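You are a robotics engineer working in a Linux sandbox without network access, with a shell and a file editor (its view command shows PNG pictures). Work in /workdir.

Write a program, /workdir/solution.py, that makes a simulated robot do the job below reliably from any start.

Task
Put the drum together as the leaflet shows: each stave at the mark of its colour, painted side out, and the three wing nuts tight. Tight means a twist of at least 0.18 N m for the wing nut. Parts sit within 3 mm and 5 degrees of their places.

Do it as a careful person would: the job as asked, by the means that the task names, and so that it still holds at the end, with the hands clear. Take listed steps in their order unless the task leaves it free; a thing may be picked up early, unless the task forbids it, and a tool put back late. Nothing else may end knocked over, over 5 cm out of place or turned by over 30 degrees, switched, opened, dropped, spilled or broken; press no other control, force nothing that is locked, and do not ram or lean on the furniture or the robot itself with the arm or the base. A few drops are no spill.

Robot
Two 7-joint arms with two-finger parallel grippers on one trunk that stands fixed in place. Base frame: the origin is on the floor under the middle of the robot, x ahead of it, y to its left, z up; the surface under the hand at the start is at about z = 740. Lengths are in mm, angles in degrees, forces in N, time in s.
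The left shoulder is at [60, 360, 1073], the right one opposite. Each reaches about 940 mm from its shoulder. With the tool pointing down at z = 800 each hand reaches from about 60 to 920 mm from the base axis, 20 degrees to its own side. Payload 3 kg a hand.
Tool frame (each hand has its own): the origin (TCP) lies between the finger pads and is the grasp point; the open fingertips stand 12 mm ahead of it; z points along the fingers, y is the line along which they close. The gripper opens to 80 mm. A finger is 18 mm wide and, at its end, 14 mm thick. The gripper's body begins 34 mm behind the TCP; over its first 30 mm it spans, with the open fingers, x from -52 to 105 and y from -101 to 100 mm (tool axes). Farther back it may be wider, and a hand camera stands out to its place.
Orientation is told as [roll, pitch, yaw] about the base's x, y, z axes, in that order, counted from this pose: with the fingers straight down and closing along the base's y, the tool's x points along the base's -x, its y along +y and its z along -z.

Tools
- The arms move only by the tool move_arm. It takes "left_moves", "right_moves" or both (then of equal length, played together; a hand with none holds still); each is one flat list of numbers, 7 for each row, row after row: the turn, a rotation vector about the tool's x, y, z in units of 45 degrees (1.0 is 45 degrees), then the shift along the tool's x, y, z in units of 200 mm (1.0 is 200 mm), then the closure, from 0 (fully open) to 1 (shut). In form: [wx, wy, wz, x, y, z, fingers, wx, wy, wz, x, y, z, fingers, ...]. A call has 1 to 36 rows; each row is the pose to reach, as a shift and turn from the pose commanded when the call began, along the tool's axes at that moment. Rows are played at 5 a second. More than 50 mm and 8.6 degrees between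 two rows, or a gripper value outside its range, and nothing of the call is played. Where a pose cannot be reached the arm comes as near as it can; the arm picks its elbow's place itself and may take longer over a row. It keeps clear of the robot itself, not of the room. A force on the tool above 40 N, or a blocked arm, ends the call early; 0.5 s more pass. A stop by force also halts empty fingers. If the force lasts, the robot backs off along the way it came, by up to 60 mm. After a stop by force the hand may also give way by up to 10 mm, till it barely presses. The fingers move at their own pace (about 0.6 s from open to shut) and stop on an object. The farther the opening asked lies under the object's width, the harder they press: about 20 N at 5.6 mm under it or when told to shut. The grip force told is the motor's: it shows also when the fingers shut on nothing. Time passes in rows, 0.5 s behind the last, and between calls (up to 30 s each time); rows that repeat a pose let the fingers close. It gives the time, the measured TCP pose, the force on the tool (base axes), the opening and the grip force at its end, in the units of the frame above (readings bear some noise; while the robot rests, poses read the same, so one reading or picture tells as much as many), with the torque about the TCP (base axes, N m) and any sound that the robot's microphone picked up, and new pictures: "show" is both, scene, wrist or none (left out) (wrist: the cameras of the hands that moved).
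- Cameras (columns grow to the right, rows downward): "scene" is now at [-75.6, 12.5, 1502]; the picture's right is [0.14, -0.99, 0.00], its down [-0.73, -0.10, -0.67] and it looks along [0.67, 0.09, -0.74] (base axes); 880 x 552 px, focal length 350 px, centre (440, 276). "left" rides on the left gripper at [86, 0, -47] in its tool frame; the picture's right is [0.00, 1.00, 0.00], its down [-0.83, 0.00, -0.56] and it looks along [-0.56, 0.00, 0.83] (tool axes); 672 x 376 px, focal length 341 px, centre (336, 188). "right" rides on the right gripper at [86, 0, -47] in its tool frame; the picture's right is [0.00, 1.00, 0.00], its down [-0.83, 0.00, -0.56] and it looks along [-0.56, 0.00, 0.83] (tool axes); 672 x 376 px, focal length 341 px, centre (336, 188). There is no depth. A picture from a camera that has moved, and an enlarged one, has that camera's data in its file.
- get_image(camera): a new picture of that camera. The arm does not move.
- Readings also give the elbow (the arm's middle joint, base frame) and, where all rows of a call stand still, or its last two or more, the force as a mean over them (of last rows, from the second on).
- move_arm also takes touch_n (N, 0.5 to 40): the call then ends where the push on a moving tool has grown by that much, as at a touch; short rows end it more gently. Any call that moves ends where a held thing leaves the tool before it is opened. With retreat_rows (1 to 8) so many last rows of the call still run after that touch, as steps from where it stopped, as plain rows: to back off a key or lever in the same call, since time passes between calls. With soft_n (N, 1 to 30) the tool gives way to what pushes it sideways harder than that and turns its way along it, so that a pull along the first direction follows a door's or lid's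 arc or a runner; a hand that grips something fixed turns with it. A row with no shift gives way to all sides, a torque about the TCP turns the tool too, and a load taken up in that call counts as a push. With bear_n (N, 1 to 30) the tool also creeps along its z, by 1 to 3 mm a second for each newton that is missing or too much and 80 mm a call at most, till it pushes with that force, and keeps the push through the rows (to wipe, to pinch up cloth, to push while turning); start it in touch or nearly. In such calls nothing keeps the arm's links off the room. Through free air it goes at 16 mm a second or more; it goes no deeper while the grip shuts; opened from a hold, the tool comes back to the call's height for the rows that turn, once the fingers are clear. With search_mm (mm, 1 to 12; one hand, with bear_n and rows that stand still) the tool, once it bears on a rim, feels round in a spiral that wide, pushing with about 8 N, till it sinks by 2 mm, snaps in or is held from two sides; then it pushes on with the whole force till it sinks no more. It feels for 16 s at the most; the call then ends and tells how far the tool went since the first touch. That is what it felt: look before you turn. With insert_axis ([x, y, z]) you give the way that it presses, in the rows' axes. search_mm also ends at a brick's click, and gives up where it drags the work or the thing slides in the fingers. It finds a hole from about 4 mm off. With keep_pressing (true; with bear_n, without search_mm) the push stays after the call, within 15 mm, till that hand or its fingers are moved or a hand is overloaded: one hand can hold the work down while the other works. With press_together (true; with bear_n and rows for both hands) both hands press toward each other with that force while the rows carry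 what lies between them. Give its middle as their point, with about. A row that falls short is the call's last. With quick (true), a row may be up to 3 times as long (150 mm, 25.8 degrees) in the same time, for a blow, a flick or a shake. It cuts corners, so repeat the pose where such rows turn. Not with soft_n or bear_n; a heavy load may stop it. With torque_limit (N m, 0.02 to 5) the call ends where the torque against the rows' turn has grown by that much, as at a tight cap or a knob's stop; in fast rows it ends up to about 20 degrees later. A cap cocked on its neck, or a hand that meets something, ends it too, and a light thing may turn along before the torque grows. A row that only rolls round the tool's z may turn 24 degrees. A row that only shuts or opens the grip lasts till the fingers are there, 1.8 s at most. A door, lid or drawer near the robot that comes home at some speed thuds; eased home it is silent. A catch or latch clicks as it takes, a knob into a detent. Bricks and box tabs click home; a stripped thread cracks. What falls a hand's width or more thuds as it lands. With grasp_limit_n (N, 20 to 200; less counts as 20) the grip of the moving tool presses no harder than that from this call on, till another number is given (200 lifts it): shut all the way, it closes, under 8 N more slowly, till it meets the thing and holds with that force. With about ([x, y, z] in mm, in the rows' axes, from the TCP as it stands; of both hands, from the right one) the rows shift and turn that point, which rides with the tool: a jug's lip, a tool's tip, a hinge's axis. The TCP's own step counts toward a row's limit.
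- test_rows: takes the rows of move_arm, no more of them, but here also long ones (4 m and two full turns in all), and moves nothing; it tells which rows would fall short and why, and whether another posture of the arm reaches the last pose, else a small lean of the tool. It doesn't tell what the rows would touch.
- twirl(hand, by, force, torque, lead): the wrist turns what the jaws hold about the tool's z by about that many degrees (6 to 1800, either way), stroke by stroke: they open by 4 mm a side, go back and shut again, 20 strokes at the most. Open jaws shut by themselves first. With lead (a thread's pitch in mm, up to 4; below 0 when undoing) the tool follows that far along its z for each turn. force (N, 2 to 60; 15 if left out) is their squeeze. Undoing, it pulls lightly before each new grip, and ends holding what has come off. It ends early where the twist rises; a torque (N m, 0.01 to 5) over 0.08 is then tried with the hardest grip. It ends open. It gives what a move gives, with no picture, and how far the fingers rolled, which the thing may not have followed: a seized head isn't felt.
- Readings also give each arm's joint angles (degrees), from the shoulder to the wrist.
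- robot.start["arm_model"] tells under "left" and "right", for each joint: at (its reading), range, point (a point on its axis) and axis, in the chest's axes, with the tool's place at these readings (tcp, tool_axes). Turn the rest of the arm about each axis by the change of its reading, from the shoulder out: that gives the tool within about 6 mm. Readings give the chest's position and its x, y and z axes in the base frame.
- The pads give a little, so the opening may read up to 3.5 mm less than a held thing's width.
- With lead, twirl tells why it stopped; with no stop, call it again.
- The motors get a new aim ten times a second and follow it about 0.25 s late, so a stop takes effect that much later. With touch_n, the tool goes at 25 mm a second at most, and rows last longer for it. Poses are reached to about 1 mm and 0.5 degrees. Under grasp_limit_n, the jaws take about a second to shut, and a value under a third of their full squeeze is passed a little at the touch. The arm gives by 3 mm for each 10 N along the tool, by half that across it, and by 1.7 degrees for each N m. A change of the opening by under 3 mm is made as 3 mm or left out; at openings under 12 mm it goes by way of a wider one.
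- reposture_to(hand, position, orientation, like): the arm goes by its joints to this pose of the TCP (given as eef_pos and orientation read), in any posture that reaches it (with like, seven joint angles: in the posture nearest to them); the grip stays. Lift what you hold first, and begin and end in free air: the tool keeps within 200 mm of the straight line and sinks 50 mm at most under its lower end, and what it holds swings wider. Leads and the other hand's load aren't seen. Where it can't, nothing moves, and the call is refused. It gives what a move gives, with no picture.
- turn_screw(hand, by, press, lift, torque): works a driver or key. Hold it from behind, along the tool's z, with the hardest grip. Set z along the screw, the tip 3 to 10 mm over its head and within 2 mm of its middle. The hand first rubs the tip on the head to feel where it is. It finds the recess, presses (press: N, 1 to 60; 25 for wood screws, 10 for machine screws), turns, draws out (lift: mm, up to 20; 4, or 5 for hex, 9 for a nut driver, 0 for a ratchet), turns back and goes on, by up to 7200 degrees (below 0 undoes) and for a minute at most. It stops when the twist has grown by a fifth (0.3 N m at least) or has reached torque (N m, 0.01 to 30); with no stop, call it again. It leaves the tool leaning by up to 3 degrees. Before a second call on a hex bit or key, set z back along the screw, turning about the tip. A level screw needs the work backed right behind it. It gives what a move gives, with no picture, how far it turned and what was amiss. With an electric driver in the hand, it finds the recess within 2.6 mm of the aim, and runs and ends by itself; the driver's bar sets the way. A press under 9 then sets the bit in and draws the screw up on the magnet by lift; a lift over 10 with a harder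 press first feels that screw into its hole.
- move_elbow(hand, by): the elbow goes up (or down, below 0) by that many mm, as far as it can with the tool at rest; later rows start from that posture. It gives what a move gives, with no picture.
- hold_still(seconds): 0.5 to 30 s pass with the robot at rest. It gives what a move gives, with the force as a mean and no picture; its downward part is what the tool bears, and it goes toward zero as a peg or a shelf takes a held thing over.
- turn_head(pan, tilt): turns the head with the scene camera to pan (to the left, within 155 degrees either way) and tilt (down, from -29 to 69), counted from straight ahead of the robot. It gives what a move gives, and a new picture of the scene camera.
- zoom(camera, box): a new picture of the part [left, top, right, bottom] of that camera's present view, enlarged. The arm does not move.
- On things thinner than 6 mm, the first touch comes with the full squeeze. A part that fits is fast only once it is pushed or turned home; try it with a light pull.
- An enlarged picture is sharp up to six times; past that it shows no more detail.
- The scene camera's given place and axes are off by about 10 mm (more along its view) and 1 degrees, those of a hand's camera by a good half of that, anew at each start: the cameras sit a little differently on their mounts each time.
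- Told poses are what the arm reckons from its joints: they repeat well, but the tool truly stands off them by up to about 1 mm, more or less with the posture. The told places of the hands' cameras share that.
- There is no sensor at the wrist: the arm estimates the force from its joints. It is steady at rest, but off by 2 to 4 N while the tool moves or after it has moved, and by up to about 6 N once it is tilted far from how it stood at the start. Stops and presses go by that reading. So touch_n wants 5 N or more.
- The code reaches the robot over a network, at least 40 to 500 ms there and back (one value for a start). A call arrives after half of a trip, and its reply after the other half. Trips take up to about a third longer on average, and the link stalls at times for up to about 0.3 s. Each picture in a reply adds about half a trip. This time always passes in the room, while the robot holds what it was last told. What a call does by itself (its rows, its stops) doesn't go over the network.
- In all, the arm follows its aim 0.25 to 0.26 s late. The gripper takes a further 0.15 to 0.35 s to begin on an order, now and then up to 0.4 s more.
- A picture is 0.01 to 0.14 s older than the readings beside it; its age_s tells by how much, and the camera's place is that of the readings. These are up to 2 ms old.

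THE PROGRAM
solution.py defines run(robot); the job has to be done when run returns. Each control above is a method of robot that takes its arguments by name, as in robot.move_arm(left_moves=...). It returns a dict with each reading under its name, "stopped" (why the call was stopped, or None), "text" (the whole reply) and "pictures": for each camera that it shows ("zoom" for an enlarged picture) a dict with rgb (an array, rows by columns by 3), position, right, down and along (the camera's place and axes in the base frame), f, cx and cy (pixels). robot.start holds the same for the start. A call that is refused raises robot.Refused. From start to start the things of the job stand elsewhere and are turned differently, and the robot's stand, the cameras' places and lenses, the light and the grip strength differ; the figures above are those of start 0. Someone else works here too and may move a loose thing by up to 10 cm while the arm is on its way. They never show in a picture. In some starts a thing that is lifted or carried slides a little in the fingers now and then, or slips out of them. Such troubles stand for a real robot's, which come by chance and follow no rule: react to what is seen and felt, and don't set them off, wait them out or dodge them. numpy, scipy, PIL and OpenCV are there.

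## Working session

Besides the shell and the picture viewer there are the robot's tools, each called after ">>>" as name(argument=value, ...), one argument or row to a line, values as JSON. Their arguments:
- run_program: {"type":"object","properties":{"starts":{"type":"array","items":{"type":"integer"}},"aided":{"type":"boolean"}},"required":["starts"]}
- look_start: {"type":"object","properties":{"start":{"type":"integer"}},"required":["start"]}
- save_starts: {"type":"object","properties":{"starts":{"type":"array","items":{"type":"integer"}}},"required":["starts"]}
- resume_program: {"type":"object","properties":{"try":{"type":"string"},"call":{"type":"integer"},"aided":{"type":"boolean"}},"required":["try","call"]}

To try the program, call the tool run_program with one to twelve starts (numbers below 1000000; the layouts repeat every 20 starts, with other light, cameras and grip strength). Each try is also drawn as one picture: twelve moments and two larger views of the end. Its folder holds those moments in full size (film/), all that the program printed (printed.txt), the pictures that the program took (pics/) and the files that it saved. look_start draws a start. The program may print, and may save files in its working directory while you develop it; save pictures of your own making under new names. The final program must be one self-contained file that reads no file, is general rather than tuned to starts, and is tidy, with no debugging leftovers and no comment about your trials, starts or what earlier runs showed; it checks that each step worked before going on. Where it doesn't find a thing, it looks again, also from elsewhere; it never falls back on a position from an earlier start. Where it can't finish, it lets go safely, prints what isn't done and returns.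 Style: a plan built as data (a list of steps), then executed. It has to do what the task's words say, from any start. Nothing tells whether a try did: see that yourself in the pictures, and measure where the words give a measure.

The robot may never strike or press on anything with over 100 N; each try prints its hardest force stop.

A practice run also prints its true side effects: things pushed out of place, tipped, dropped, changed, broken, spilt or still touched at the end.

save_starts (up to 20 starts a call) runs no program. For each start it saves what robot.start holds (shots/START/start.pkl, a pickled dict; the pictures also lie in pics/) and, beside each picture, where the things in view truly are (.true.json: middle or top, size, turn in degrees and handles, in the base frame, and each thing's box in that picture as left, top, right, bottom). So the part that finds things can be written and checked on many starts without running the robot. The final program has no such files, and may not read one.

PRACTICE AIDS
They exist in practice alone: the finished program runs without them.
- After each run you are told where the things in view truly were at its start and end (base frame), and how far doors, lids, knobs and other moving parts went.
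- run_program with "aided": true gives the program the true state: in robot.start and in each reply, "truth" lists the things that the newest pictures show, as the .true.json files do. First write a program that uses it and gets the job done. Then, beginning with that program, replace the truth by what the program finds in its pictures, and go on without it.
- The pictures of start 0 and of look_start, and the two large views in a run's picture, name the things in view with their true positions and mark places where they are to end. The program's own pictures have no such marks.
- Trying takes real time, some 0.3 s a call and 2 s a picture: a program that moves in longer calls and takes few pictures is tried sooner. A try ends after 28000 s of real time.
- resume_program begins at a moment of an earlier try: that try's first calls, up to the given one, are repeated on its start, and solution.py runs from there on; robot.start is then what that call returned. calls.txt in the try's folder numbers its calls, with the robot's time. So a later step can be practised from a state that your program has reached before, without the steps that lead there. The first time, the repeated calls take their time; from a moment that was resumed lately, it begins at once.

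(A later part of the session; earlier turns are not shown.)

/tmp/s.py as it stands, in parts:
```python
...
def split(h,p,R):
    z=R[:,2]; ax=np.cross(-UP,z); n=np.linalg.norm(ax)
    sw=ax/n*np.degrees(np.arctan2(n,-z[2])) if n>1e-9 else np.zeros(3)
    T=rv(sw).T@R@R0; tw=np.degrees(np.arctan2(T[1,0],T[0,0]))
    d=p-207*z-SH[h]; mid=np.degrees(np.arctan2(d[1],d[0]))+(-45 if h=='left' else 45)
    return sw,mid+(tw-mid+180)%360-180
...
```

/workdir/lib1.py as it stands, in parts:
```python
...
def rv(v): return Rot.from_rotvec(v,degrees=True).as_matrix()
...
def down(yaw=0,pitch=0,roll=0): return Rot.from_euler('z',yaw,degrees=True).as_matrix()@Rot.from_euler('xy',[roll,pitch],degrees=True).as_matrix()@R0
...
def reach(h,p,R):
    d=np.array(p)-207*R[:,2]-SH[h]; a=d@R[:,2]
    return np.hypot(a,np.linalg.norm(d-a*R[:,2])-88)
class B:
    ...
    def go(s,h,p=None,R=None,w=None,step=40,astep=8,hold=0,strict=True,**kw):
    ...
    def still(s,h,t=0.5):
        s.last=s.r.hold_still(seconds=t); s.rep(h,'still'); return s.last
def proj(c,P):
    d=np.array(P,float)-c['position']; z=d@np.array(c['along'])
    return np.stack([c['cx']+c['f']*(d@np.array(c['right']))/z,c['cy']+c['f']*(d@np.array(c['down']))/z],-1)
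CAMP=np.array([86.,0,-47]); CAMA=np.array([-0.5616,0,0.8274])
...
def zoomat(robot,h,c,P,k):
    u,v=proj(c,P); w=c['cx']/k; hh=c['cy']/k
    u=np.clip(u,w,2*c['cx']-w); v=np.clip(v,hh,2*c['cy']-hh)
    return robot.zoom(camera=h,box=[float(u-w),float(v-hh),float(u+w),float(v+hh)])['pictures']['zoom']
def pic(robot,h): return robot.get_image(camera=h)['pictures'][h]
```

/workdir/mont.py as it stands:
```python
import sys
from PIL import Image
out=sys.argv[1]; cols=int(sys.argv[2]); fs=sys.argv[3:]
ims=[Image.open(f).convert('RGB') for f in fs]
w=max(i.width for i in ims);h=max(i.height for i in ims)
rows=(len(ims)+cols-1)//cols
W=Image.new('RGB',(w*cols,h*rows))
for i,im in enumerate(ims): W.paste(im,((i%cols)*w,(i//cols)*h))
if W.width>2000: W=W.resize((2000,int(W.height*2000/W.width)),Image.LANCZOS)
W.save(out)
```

View /workdir/v/a.png

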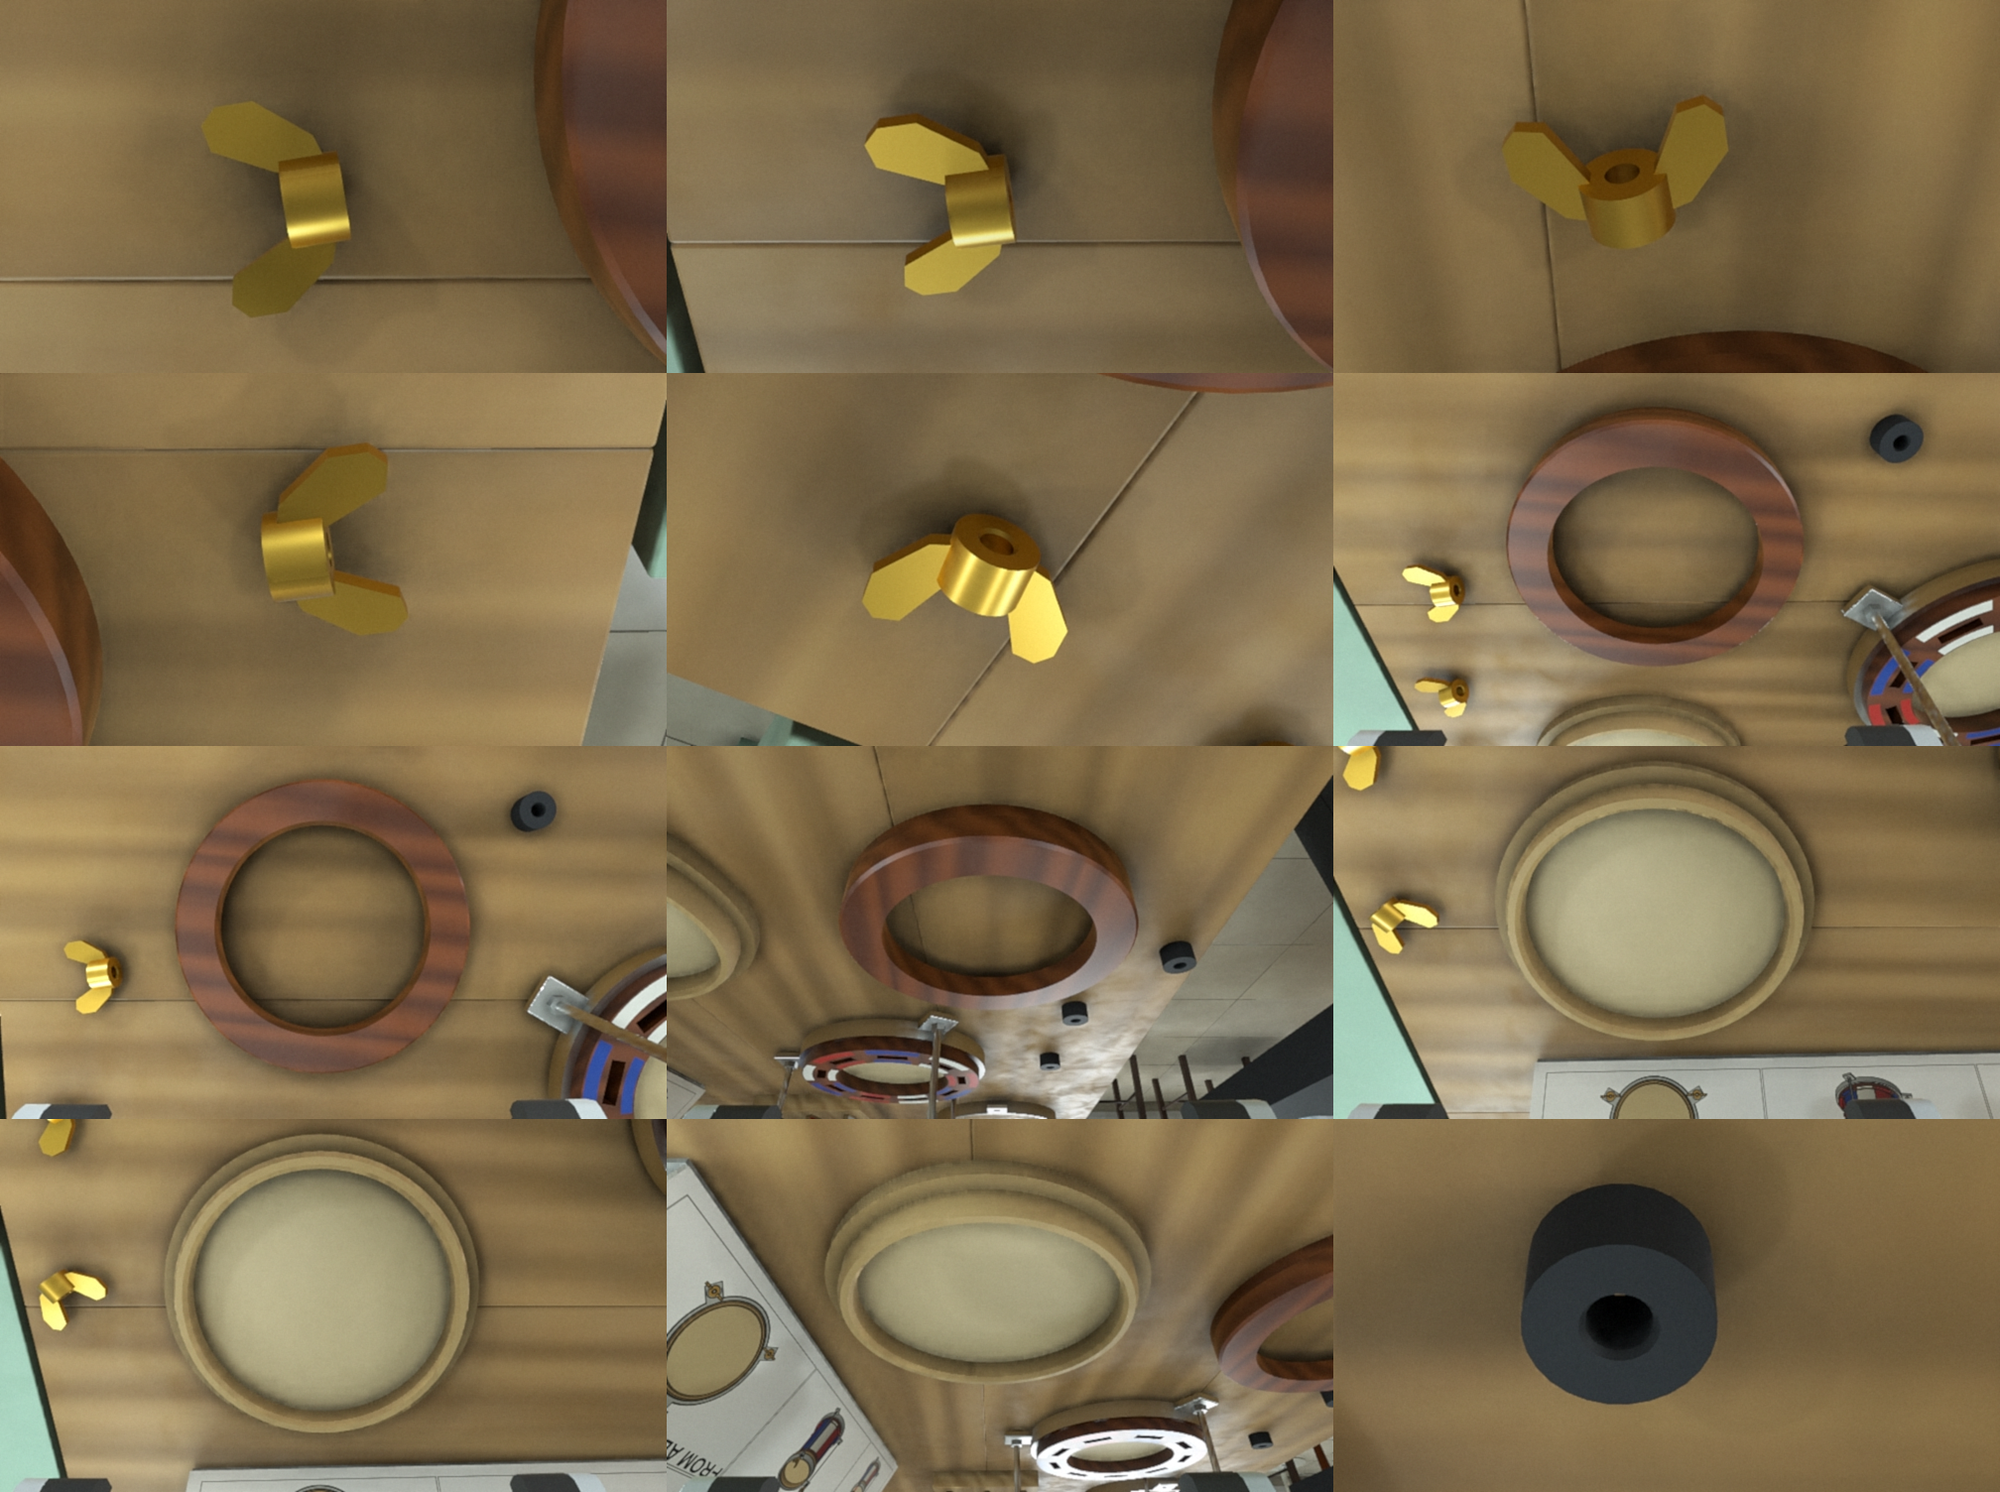

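View /workdir/v/b.png

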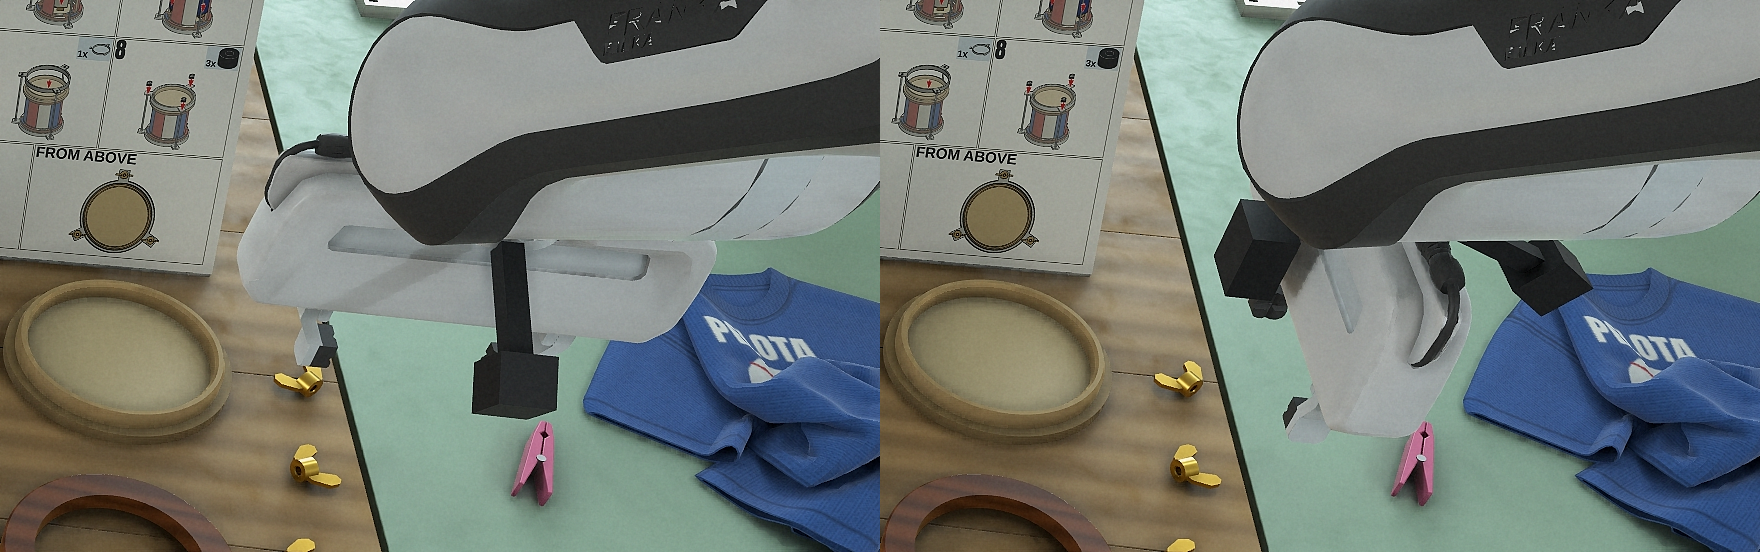

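```bash
cd /workdir; cat > dev.py <<'E'
import numpy as np, cv2, json, glob, pickle
from PIL import Image
from scipy.spatial.transform import Rotation as Rot
from scipy.optimize import least_squares
from scipy import ndimage as ndi
def load(f):
    c=json.load(open(f[:-4]+'.json')); c={k:(np.array(v,float) if isinstance(v,list) else v) for k,v in c.items()}
    c['rgb']=np.array(Image.open(f).convert('RGB')); c['file']=f; return c
def axes(c):
    A=np.stack([c['right'],c['down'],c['along']],1); u,_,v=np.linalg.svd(A); return u@v
def fix(c,e):
    A=axes(c); d=dict(c); d['position']=c['position']+A@e[:3]; A=A@Rot.from_rotvec(e[3:6],degrees=True).as_matrix()
    d['right'],d['down'],d['along']=A.T; return d
def proj(c,P):
    d=np.array(P,float)-c['position']; z=d@c['along']
    return np.stack([c['cx']+c['f']*(d@c['right'])/z,c['cy']+c['f']*(d@c['down'])/z],-1)
def ray(c,uv):
    uv=np.array(uv,float); return c['along']+(uv[...,:1]-c['cx'])/c['f']*c['right']+(uv[...,1:]-c['cy'])/c['f']*c['down']
def onz(c,uv,z):
    d=ray(c,uv); return c['position']+d*((z-c['position'][2])/d[...,2:])
def samp(c,uv):
    uv=(uv-0.5).astype(np.float32); return cv2.remap(c['rgb'],uv[...,0],uv[...,1],cv2.INTER_LINEAR)
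def rect(c,O,ex,ey,w,h,s,grid=None):
    a,b=np.meshgrid((np.arange(int(2*w*s))+.5)/s-w,h-(np.arange(int(2*h*s))+.5)/s)
    P=np.array(O,float)+a[...,None]*np.array(ex,float)+b[...,None]*np.array(ey,float)
    im=samp(c,proj(c,P))
    if grid:
        ov=im.copy()
        for g in np.arange(-(w//grid)*grid,w,grid):
            x=int((g+w)*s); cv2.line(ov,(x,0),(x,im.shape[0]),(0,255,255),1); cv2.putText(im,f'{g:g}',(x+2,12),0,.4,(255,255,255))
        for g in np.arange(-(h//grid)*grid,h,grid):
            y=int((h-g)*s); cv2.line(ov,(0,y),(im.shape[1],y),(0,255,255),1); cv2.putText(im,f'{g:g}',(2,y-2),0,.4,(255,255,255))
        im=cv2.addWeighted(im,.75,ov,.25,0)
    return im
def save(f,ims,cols=2,maxw=2000):
    w=max(i.shape[1] for i in ims);h=max(i.shape[0] for i in ims); rows=-(-len(ims)//cols)
    W=np.zeros((h*rows,w*cols,3),np.uint8)
    for k,i in enumerate(ims): W[k//cols*h:k//cols*h+i.shape[0],k%cols*w:k%cols*w+i.shape[1]]=i
    if W.shape[1]>maxw: W=cv2.resize(W,(maxw,int(W.shape[0]*maxw/W.shape[1])),interpolation=cv2.INTER_AREA)
    Image.fromarray(W).save(f)
def tri(cs,uvs):
    A=np.zeros((3,3));b=np.zeros(3)
    for c,uv in zip(cs,uvs):
        d=ray(c,uv); d/=np.linalg.norm(d); M=np.eye(3)-np.outer(d,d); A+=M; b+=M@c['position']
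    return np.linalg.solve(A,b)
E
cat > ba0.py <<'E'
from dev import *
R=[load(f) for f in sorted(glob.glob('runs/007_start0/pics/*zoom.png'))[:5]]
L=[load(f) for f in sorted(glob.glob('runs/008_start0/pics/*zoom.png'))[7:12]]
obs=[]
for k,c in enumerate(R+L):
    im=c['rgb'].astype(float); r,g,b=im.transpose(2,0,1)
    for name,m in (('red',(r>130)&(r>2.2*g)),('blue',(b>r+40)&(b>100))):
        n,lab,st,ce=cv2.connectedComponentsWithStats(m.astype(np.uint8))
        for i in range(1,n):
            if st[i,4]<150: continue
            ys,xs=np.nonzero(lab==i); uv=np.stack([xs,ys],1)+.5
            P=onz(c,uv,770); w=np.linalg.norm(P-c['position'],axis=1)**3; P=(P*w[:,None]).sum(0)/w.sum()
            d=P[:2]-[644,5]; rr=np.hypot(*d)
            if rr>90: continue
            a=np.degrees(np.arctan2(d[1],d[0])); j=round((a-20)/40)
            obs.append((k,j,w.sum()*0+(st[i,4]),proj(c,P),rr,name))
obs2=[]
for k in range(10):
    for j in range(-5,5):
        o=[x for x in obs if x[0]==k and x[1]==j]
        if len(o)==2:
            o.sort(key=lambda x:x[4]); obs2+=[(k,j,0,o[0][3]),(k,j,1,o[1][3])]
print(len(obs2))
C=R+L
def res(x):
    cs=[fix(c,x[:6] if k<5 else x[6:12]) for k,c in enumerate(C)]; out=[]
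    for k,j,o,uv in obs2:
        a=np.radians(20+40*j+x[15]); P=x[12:15]+x[16+o]*np.array([np.cos(a),np.sin(a),0])
        out+=list(proj(cs[k],P)-uv)
    return np.r_[out,(x[14]-770)*.01]
s=least_squares(res,np.r_[np.zeros(12),644,5,770,0,52,72],loss='soft_l1')
print(s.x.round(2),np.std(s.fun),np.median(abs(s.fun))); print(np.sqrt(np.diag(np.linalg.inv(s.jac.T@s.jac))).round(2))
np.save('he0.npy',s.x[:12])
save('v/a.png',[rect(fix(C[k],s.x[:6] if k<5 else s.x[6:12]),s.x[12:15],[1,0,0],[0,1,0],120,120,4,10) for k in (1,6)])
E
python3 ba0.py
```

```text
76
[ 6.2800e+00 -1.0000e+00 -1.0230e+02 -4.9000e-01  4.6000e-01  5.1000e-01
  1.4000e-01  3.7600e+00 -1.2229e+02 -3.6000e-01  6.5000e-01  4.1000e-01
  6.2395e+02  5.8200e+00  7.6490e+02 -3.8000e-01  7.4740e+01  1.0223e+02] 0.40185382166167366 0.22217932132399199
[ 8.25  2.71 40.81  0.35  1.17  2.7   8.39  3.5  42.84  0.43  1.16  2.72
  2.01  1.03  1.57  2.91  7.55 10.33]
```

View /workdir/v/a.png

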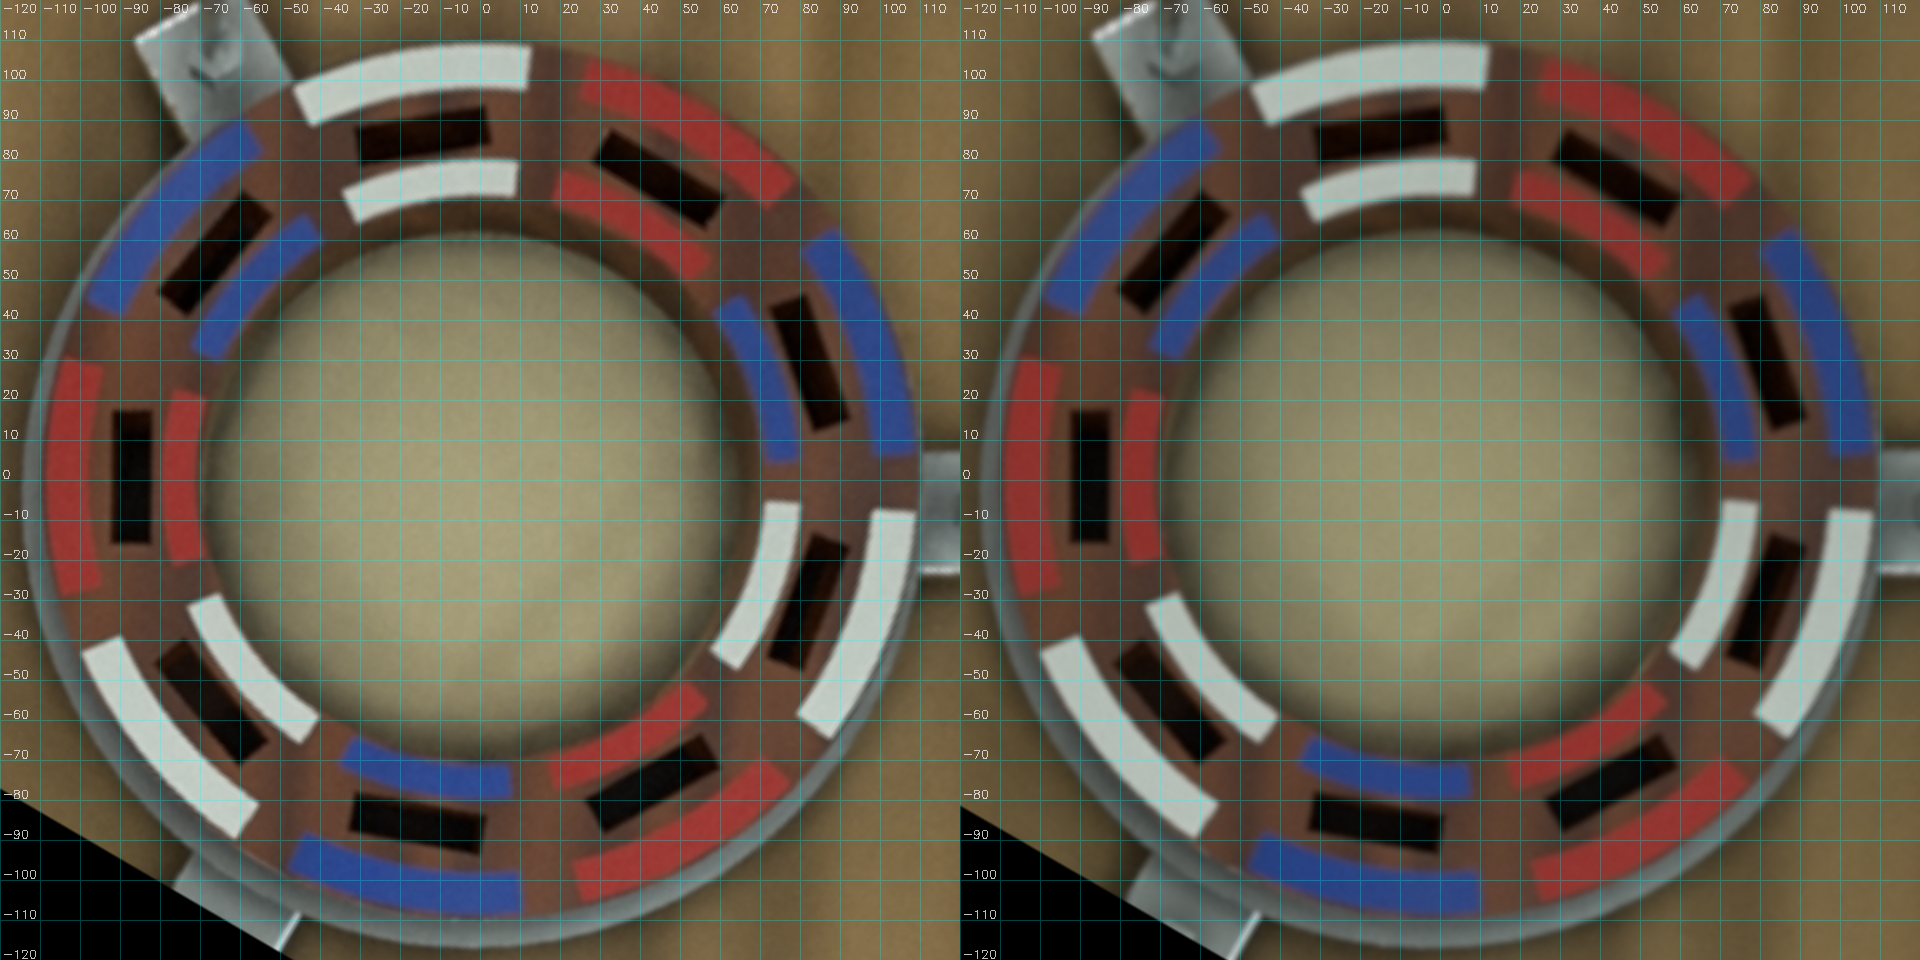

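```bash
cd /workdir; cat lib1.py > solution.py; cat >> solution.py <<'E'
def frame(z,x):
    z=np.array(z,float);z/=np.linalg.norm(z);x=np.array(x,float);x-=z*(x@z);x/=np.linalg.norm(x);return np.stack([x,np.cross(z,x),z],1)
def run(robot):
    t0=time.time()
    b=B(robot)
    b.go('left',[400,600,1100])
    C=np.array([644,5,765.])
    def view(h,p,yaw,pitch,k=None,P=C):
        R=down(yaw,pitch)
        if reach(h,p,R)>712: print('skip',p); return
        b.go(h,p,R); b.still(h,.7)
        c=pic(robot,h); d=np.linalg.norm(c['position']-P)
        zoomat(robot,h,c,P,k or max(1.05,d/190))
        return c
    for h,s in (('right',1),('left',-1)):
        for p,yaw,pitch in [((560,5,975),0,0),((520,-60*s,1150),0,0),((620,-130*s,975),30*s,0),((640,-80*s,975),90*s,0),((690,-60*s,1100),150*s,0),((700,0,975),180*s,10),((620,40*s,1000),-50*s,10),((480,-100*s,975),0,0)]:
            c=view(h,p,yaw,pitch)
        for a in (0,120,240):
            zoomat(robot,h,c,C+[100*np.cos(np.radians(a)),100*np.sin(np.radians(a)),165],5)
        b.go(h,[400,-550*s,1100],down())
    print(time.time()-t0)
    # left looks at the right hand
    b.go('right',[450,-60,1050],down(0),w=30)
    A=frame([0,-1,0],[0,0,1])@rv([0,34,0])
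    A=frame([0,-.8274,.5616],[0,.5616,.8274])@np.eye(3)
    A=frame([0,-.8274,-.5616],[0,.5616,-.8274])
    p=np.array([450,230,1080])-A@CAMP
    print(p,reach('left',p,A))
    b.go('left',p,A); b.still('left')
    c=pic(robot,'left'); zoomat(robot,'left',c,[450,-60,1090],2); zoomat(robot,'left',c,[450,-60,1060],6)
    b.go('right',[450,-60,1050],down(90),w=30); b.still('right')
    c=pic(robot,'left'); zoomat(robot,'left',c,[450,-60,1090],1.5); zoomat(robot,'left',c,[450,-60,1060],5)
    b.go('right',[450,-60,1050],down(-80),w=30); b.still('right')
    c=pic(robot,'left'); zoomat(robot,'left',c,[450,-60,1090],1.5); zoomat(robot,'left',c,[450,-60,1060],5)
    c=pic(robot,'right'); robot.zoom(camera='right',box=[236,264,436,376])
    print(time.time()-t0)
E
```

```text
(no output)
```

>>> run_program(
  starts=[0],
)

```text
start 0: the program ran to its end; ended at 113 s after 94 calls; force stops 0; side effects: none; picture: runs/009_start0/film.png
truly, at the start (base frame, mm): drum base middle [644.0, 5.0, 840.0], turned -90.0 degrees; red stave middle [709.0, 332.0, 814.0], turned -89.0 degrees; white stave middle [757.0, 255.0, 814.0], turned -89.0 degrees; blue stave middle [805.0, 179.0, 814.0], turned -89.0 degrees; red stave middle [759.0, 177.0, 814.0], turned -89.0 degrees; white stave middle [801.0, 335.0, 814.0], turned -89.0 degrees; blue stave middle [711.0, 254.0, 814.0], turned -89.0 degrees; red stave middle [803.0, 257.0, 814.0], turned -89.0 degrees; white stave middle [713.0, 176.0, 814.0], turned -89.0 degrees; blue stave middle [755.0, 333.0, 814.0], turned -89.0 degrees; bearing ring middle [538.0, -213.0, 750.0], turned -95.0 degrees; drum head middle [754.0, -229.0, 751.0], turned -95.0 degrees; tension hoop middle [544.0, 267.0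, 748.0], turned -60.0 degrees; buffer middle [421.0, -178.0, 746.0], turned -21.0 degrees; buffer middle [482.0, 12.0, 746.0], turned -109.0 degrees; buffer middle [474.0, -97.0, 746.0], turned 31.0 degrees
truly, at the end (base frame, mm): drum base middle [644.0, 5.0, 840.0], turned -90.0 degrees; red stave middle [709.0, 332.0, 814.0], turned -89.0 degrees; white stave middle [757.0, 255.0, 814.0], turned -89.0 degrees; blue stave middle [805.0, 179.0, 814.0], turned -89.0 degrees; red stave middle [759.0, 177.0, 814.0], turned -89.0 degrees; white stave middle [801.0, 335.0, 814.0], turned -89.0 degrees; blue stave middle [711.0, 254.0, 814.0], turned -89.0 degrees; red stave middle [803.0, 257.0, 814.0], turned -89.0 degrees; white stave middle [713.0, 176.0, 814.0], turned -89.0 degrees; blue stave middle [755.0, 333.0, 814.0], turned -89.0 degrees; bearing ring middle [538.0, -213.0, 750.0], turned -95.0 degrees; drum head middle [754.0, -229.0, 751.0], turned -95.0 degrees; tension hoop middle [544.0, 267.0, 748.0], turned -60.0 degrees; buffer middle [421.0, -178.0, 746.0], turned -21.0 degrees; buffer middle [482.0, 12.0, 746.0], turned -109.0 degrees; buffer middle [474.0, -97.0, 746.0], turned 31.0 degrees
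0.5, -40.2, 1000.1] [0.0, 9.9, 50.4] F [0.1, 1.9, 0.3] M [0.01, -0.09, 0.12] w 79.9 0.2 q [31, 29, 2, 88, 10, 64, 79] []
still left t 78.8 at [620.5, -40.4, 1000.3] [-0.1, 9.9, 50.1] F [-0.1, 1.6, 0.8] M [0.02, -0.09, 0.12] w 79.9 0.0 q [31, 29, 2, 88, 10, 64, 79] ['left_mean force: [-0.05, 1.65, 0.89]', 'right_mean force: [-2.44, -0.49, 2.12]']
[480. 100. 975.] left t 81.5 at [480.4, 100.0, 975.5] [-0.2, 0.0, -0.2] F [0.7, 0.6, 0.3] M [0.09, -0.09, -0.05] w 79.9 0.0 q [27, -2, 5, 136, 0, 46, 31] []
still left t 82.9 at [480.7, 99.5, 975.6] [-0.1, 0.1, 0.0] F [0.4, 0.7, 0.2] M [0.1, -0.11, -0.05] w 79.9 0.0 q [27, -2, 5, 136, 0, 46, 32] ['left_mean force: [0.4, 0.7, 0.19]', 'right_mean force: [-2.32, -1.33, 1.03]']
[ 400.  550. 1100.] left t 88.2 at [400.4, 549.4, 1100.4] [-0.1, 0.1, 0.0] F [0.2, 0.7, 0.4] M [0.0, -0.24, 0.02] w 79.9 0.1 q [2, -33, -27, 143, -16, 68, -16] []
44.50233721733093
[ 450.  -60. 1050.] right t 92.2 at [450.0, -61.6, 1050.8] [0.0, -0.1, -0.1] F [0.8, -0.6, -0.6] M [0.11, 0.08, -0.01] w 30.5 0.1 q [32, -8, 5, 131, 1, 57, 37] []
[ 450.          142.81396005 1124.76152855] 340.0939731601023
[ 450.   142.8 1124.8] left t 96.5 at [450.6, 142.3, 1125.0] [-0.1, -55.8, -89.9] F [0.8, 0.5, 1.3] M [0.04, 0.17, 0.19] w 79.9 0.1 q [67, -39, -48, 149, 36, 42, -93] []
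still left t 97.6 at [450.6, 142.3, 1125.0] [-0.1, -55.8, -90.0] F [0.7, 0.5, 1.3] M [0.03, 0.16, 0.21] w 79.9 0.1 q [67, -39, -48, 149, 36, 42, -93] ['left_mean force: [0.7, 0.52, 1.36]', 'right_mean force: [-0.34, -0.29, 0.8]']
[ 450.  -60. 1050.] right t 102.3 at [450.1, -60.7, 1050.2] [0.2, 0.0, 89.9] F [0.1, 1.6, 0.4] M [-0.13, -0.06, 0.13] w 30.5 0.0 q [37, -8, 0, 131, 0, 57, -53] []
still right t 103.5 at [450.1, -60.7, 1050.3] [0.2, 0.0, 89.9] F [0.0, 1.6, 0.8] M [-0.12, -0.06, 0.12] w 30.5 0.0 q [37, -8, 0, 131, 0, 57, -53] ['left_mean force: [0.62, 0.53, 1.31]', 'right_mean force: [0.07, 1.56, 0.55]']
[ 450.  -60. 1050.] right t 109.1 at [450.1, -60.2, 1050.3] [0.3, -0.1, -64.7] F [-1.1, -0.5, 1.7] M [0.16, -0.06, -0.16] w 30.5 0.0 q [26, -8, 12, 131, 2, 57, 101] []
[ 450.  -60. 1050.] right t 110.2 at [449.7, -60.4, 1050.0] [0.0, -0.1, -80.2] F [0.8, 0.0, 0.7] M [0.02, 0.14, -0.06] w 30.5 0.1 q [24, -8, 13, 131, 2, 57, 116] []
still right t 111.4 at [449.4, -60.3, 1050.2] [0.1, -0.1, -80.0] F [0.6, 0.9, 0.2] M [-0.09, 0.15, -0.06] w 30.5 0.1 q [24, -8, 13, 131, 2, 57, 116] ['left_mean force: [0.52, 0.83, 0.76]', 'right_mean force: [0.29, 1.05, 0.12]']
56.62049341201782
```

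```bash
cd /workdir; P=(runs/009_start0/pics/*zoom*.png); echo ${#P[@]}; python3 mont.py v/a.png 3 ${P[@]: -7} ${P[@]:8:3} ${P[@]:19:2}
```

```text
29
```

View /workdir/v/a.png

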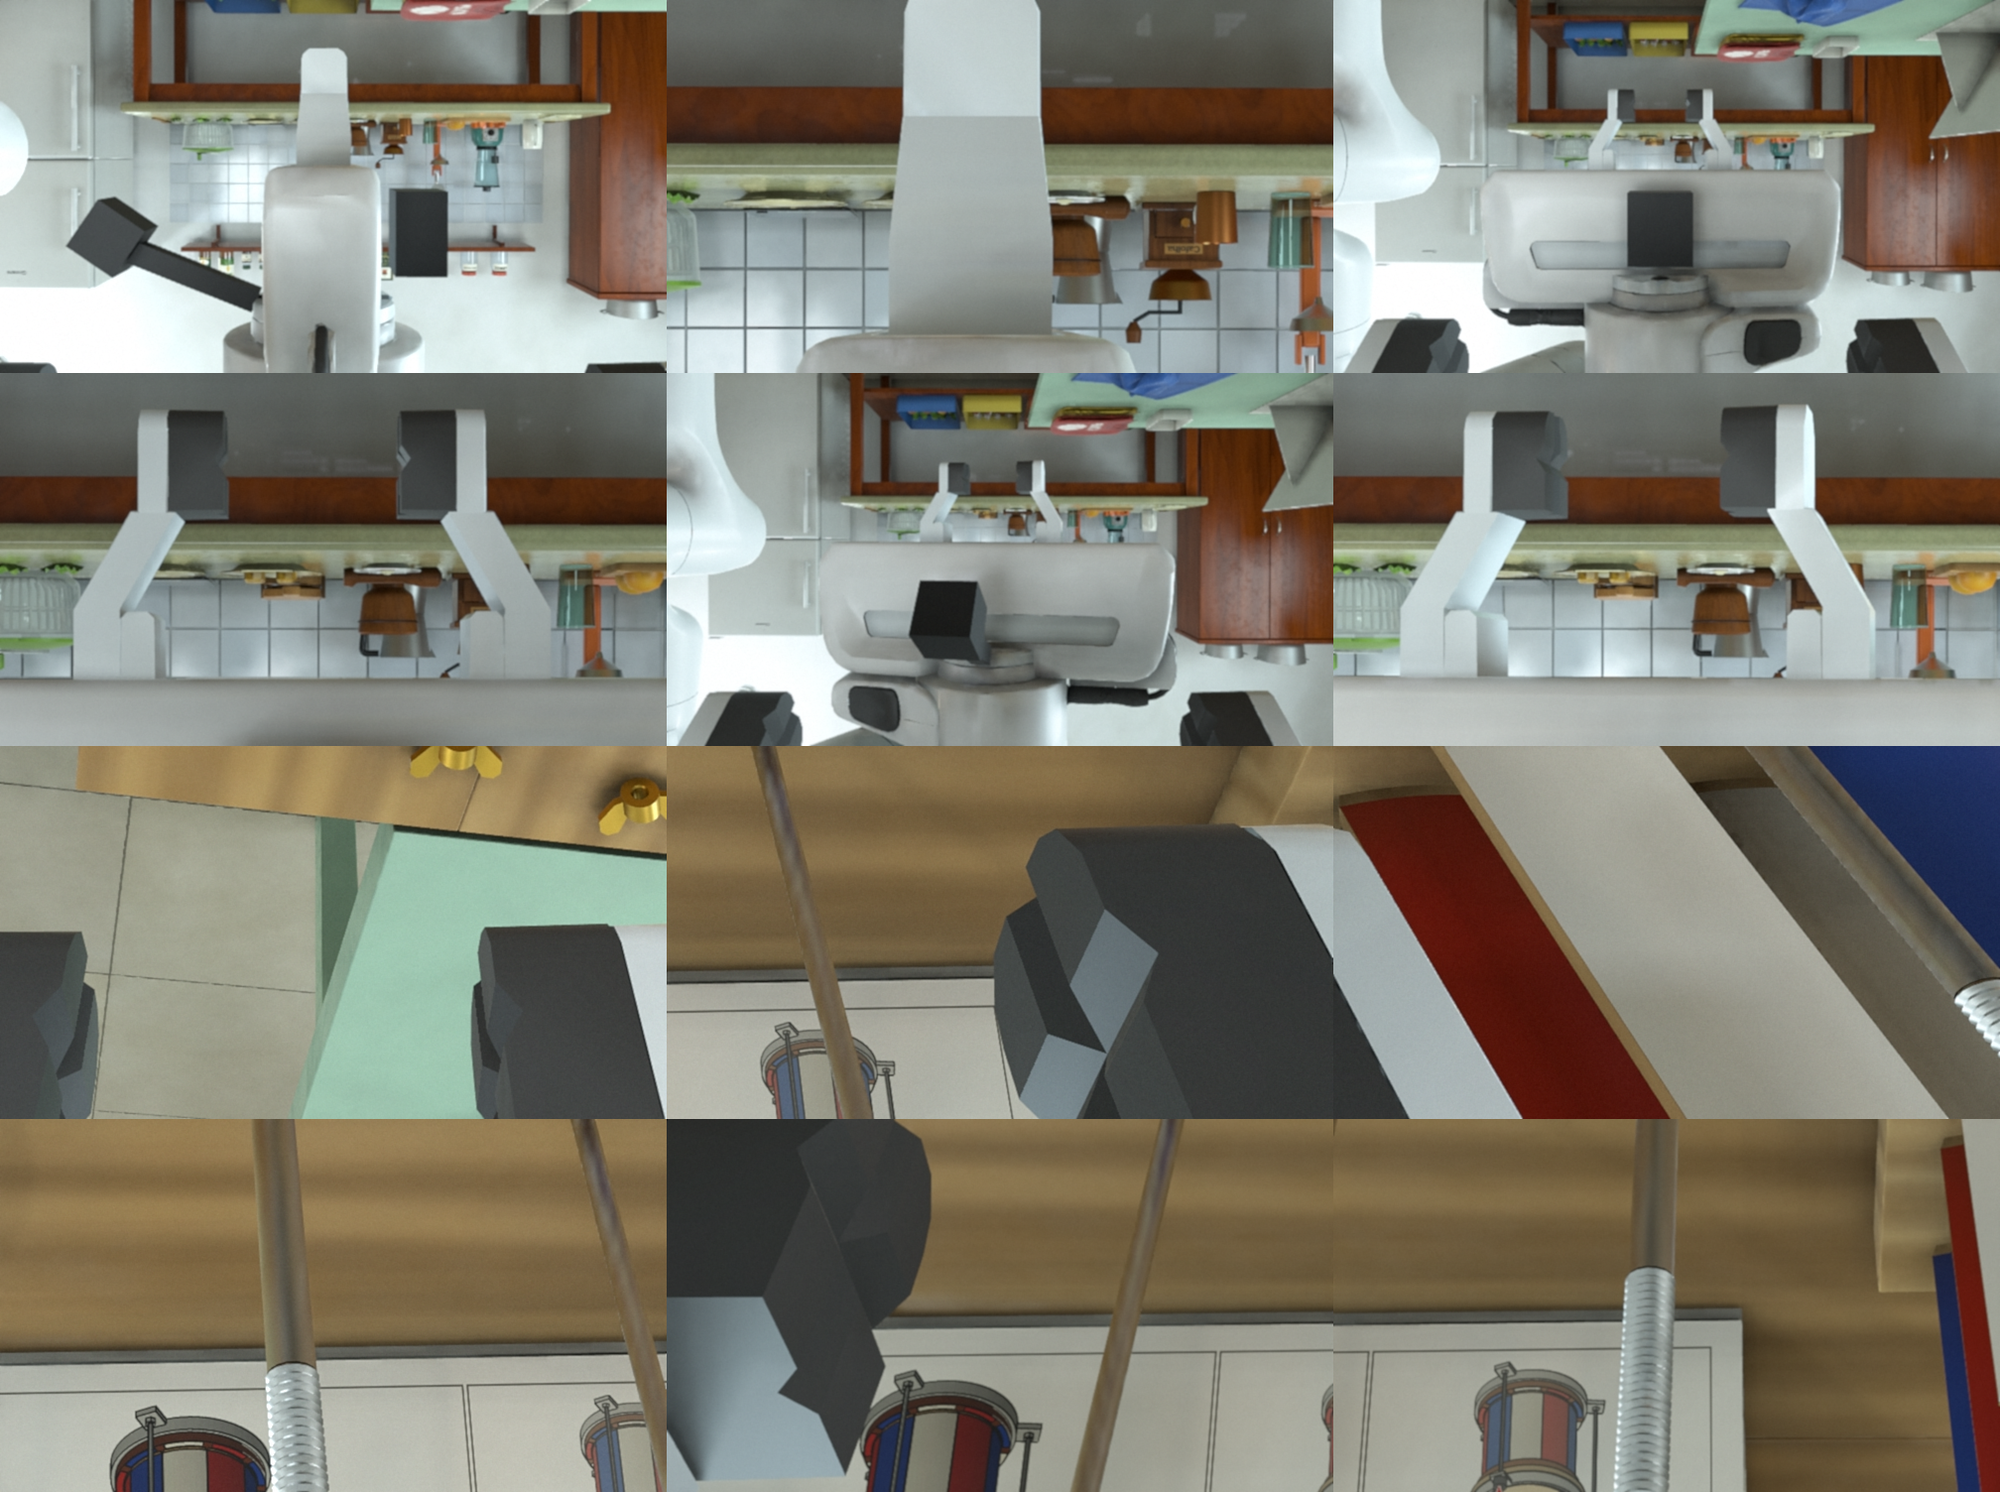

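```bash
cd /workdir; cat > trk.py <<'E'
from dev import *
def rv(v): return Rot.from_rotvec(v,degrees=True).as_matrix()
def rz(a): return rv([0,0,a])
def pol(r,a,z):
    a=np.radians(a); return np.stack(np.broadcast_arrays(r*np.cos(a),r*np.sin(a),z*1.0),-1)
def arc(r,z,a0=0,a1=360,n=72):
    a=a0+(np.arange(n)+.5)/n*(a1-a0); return pol(r,a,z),pol(1,a+90,0)
def seg(a,b,n,m=0.1):
    a,b=np.array(a,float),np.array(b,float); t=np.linspace(m,1-m,n)[:,None] if n>1 else np.array([[.5]])
    return a+(b-a)*t,np.tile((b-a)/np.linalg.norm(b-a),(n,1))
def cat(L): return np.concatenate([l[0] for l in L]),np.concatenate([l[1] for l in L])
def cands(c,P,T,L,K=3,sig=1.0):
    uv=proj(c,P); t=proj(c,P+T*.05)-uv; t/=np.linalg.norm(t,axis=1,keepdims=True)+1e-12; n=np.stack([t[:,1],-t[:,0]],1)
    s=np.arange(-L-4,L+4.1,.5); im=c.setdefault('fl',c['rgb'].astype(np.float32))
    pr=0
    for k in(-2,-1,0,1,2):
        q=(uv[:,None]+s[:,None]*n[:,None]+k*t[:,None]-.5).astype(np.float32); pr=pr+cv2.remap(im,q[...,0],q[...,1],cv2.INTER_LINEAR,borderMode=cv2.BORDER_REPLICATE)/5
    g=np.linalg.norm(ndi.gaussian_filter1d(pr,sig*2,axis=1,order=1,mode='nearest'),axis=2)*2
    pk=np.zeros_like(g); pk[:,1:-1]=np.where((g[:,1:-1]>g[:,:-2])&(g[:,1:-1]>=g[:,2:]),g[:,1:-1],0); pk[:,abs(s)>L]=0
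    i=np.argsort(-pk,1)[:,:K]; r=np.arange(len(P))[:,None]; i=np.clip(i,1,len(s)-2)
    a,b,d=g[r,i-1],g[r,i],g[r,i+1]; off=s[i]+.25*(a-d)/np.minimum(a-2*b+d,-1e-6)
    h,w=im.shape[:2]; ok=(uv[:,0]>3)&(uv[:,0]<w-3)&(uv[:,1]>3)&(uv[:,1]<h-3)&((P-c['position'])@c['along']>5)
    return uv,n,off,pk[r,i]*ok[:,None]
def gfit(x0,sd,fn,nv,Ls=(8,4,2,2),minstr=1.5,verbose=True):
    """fn(x,k)->(cam,P,T,mask)"""
    x=np.array(x0,float); sd=np.array(sd,float)
    for L in Ls:
        D=[]
        for k in range(nv):
            c,P,T,m=fn(x,k); uv,n,off,st=cands(c,P,T,L)
            sc=st*np.exp(-.5*(off/(L*.6))**2); j=sc.argmax(1); r=np.arange(len(P))
            ok=(st[r,j]>minstr)&m; D.append((ok,(uv+n*off[r,j][:,None])[ok],n[ok]))
        def res(y):
            o=[]
            for k in range(nv):
                c,P,T,m=fn(y,k); ok,uv,n=D[k]; o.append(((proj(c,P[ok])-uv)*n).sum(1))
            return np.concatenate(o+[(y-x0)/sd*.3])
        s=least_squares(res,x,loss='cauchy',f_scale=max(.3,L/8),x_scale=np.minimum(sd,1),max_nfev=12); x=s.x
        if verbose: print(L,len(s.fun),np.median(abs(s.fun)).round(3),[round(float(np.median(abs(f))),2) for f in np.split(s.fun,np.cumsum([d[0].sum() for d in D]))[:-1] if len(f)])
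    return x,np.sqrt(np.diag(np.linalg.pinv(s.jac.T@s.jac)))*.5
def draw(c,P,m=None,s=2,col=(0,255,0)):
    im=cv2.resize(c['rgb'],None,fx=s,fy=s,interpolation=cv2.INTER_CUBIC)
    for u in proj(c,P if m is None else P[m]):
        if np.all(abs(u)<5000): cv2.circle(im,tuple(np.round((u*s-.5)*16).astype(int)),16,col,-1,cv2.LINE_AA,4)
    return im
E
cat > ba1.py <<'E'
from trk import *
np.set_printoptions(suppress=True,linewidth=160)
Z=sorted(glob.glob('runs/009_start0/pics/*zoom.png'))
R=[load(f) for f in Z[:8]+sorted(glob.glob('runs/007_start0/pics/*zoom.png'))[:5]]
L=[load(f) for f in Z[11:19]+sorted(glob.glob('runs/008_start0/pics/*zoom.png'))[7:12]]
C=R+L
for c in C: c['fl']=c['rgb'].astype(np.float32)
def model(g):
    r1,r2,r3,r4,a,s1,s2,w=g; E=[]
    for r in(r1,r2,r3,r4): E.append(arc(r,0,-a*.9,a*.9,5))
    for s in(-1,1):
        E+=[seg(pol(r1,s*a,0),pol(r2,s*a,0),2,.3),seg(pol(r3,s*a,0),pol(r4,s*a,0),2,.3),seg([s1,s*w,0],[s2,s*w,0],2,.3)]
    E+=[seg([s1,-w,0],[s1,w,0],4),seg([s2,-w,0],[s2,w,0],4)]
    P,T=cat(E); return cat([(P@rz(20+40*j).T,T@rz(20+40*j).T) for j in range(9)])
memo={}
def fn(x,k):
    key=tuple(x[12:24])
    if key not in memo:
        P,T=model(x[16:24]); Q=rz(x[15]); memo[key]=(P@Q.T+x[12:15],T@Q.T)
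    P,T=memo[key]
    return fix(C[k],x[:6] if k<13 else x[6:12]),P,T,np.ones(len(P),bool)
# coarse start from blobs
obs=[]
for k,c in enumerate(C):
    r,g,b=c['fl'].transpose(2,0,1)
    for m in ((r>130)&(r>2.2*g),(b>r+40)&(b>100)):
        n,lab,st,ce=cv2.connectedComponentsWithStats(m.astype(np.uint8))
        for i in range(1,n):
            if st[i,4]<100: continue
            P=onz(c,ce[i]+.5,768); d=P[:2]-[644,5]; rr=np.hypot(*d)
            if rr<88: obs.append((k,round((np.degrees(np.arctan2(d[1],d[0]))-20)/40),ce[i]+.5,rr))
o2=[]
for k in range(26):
    for j in range(-5,5):
        o=sorted([x for x in obs if x[:2]==(k,j)],key=lambda x:x[3])
        if len(o)==2: o2+=[(k,j,0,o[0][2]),(k,j,1,o[1][2])]
def res(x):
    cs=[fix(c,x[:6] if k<13 else x[6:12]) for k,c in enumerate(C)]
    return np.concatenate([proj(cs[k],x[12:15]+pol(x[16+o],20+40*j+x[15],0))-uv for k,j,o,uv in o2])
s=least_squares(res,np.r_[np.zeros(12),644,5,770,0,53,73],loss='soft_l1'); print(s.x.round(2))
x0=np.r_[s.x[:16],np.array([70,79,97.5,108.3])*s.x[17]/102.2,16,np.array([82.5,92.5,16.6])*s.x[17]/102.2]
x,e=gfit(x0,np.ones(24)*5,fn,26,(4,2,2))
print(x.round(2));print(e.round(2)); np.save('he0.npy',x)
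save('v/a.png',[draw(*fn(x,k)[:2]) for k in (0,3,14,20)])
E
python3 ba1.py
```

```text
[  2.83  -0.56   7.62  -0.45   0.8    0.01   1.28   2.35  -6.81  -0.37   0.44  -0.13 629.35   5.7  765.48   0.18  54.38  74.43]
4 9270 0.425 [0.58, 0.18, 0.47, 0.2, 1.06, 0.69, 0.64, 0.71, 0.4, 0.25, 0.39, 0.7, 0.56, 0.38, 0.24, 0.19, 0.63, 0.43, 0.5, 0.39, 0.43, 0.27, 0.33, 0.44, 0.57, 0.59]
2 9062 0.345 [0.66, 0.14, 0.36, 0.37, 1.57, 0.99, 0.89, 0.88, 0.46, 0.24, 0.58, 1.06, 0.87, 0.23, 0.16, 0.18, 0.47, 0.18, 0.27, 0.26, 0.27, 0.16, 0.21, 0.24, 0.35, 0.34]
2 9005 0.336 [0.63, 0.14, 0.36, 0.41, 1.41, 1.05, 0.9, 0.91, 0.44, 0.24, 0.61, 1.11, 0.87, 0.22, 0.16, 0.18, 0.46, 0.17, 0.25, 0.25, 0.25, 0.15, 0.2, 0.22, 0.32, 0.32]
[  2.24  -0.85   7.01  -0.54   0.95   0.13   1.39   2.58  -7.92  -0.39   0.42  -0.11 629.37   5.99 766.44   0.05  51.74  58.3   71.38  79.32  16.17  59.97
  67.11  12.05]
[0.08 0.08 0.11 0.01 0.01 0.01 0.07 0.06 0.1  0.01 0.01 0.01 0.01 0.01 0.1  0.01 0.02 0.02 0.02 0.02 0.01 0.02 0.02 0.02]
```

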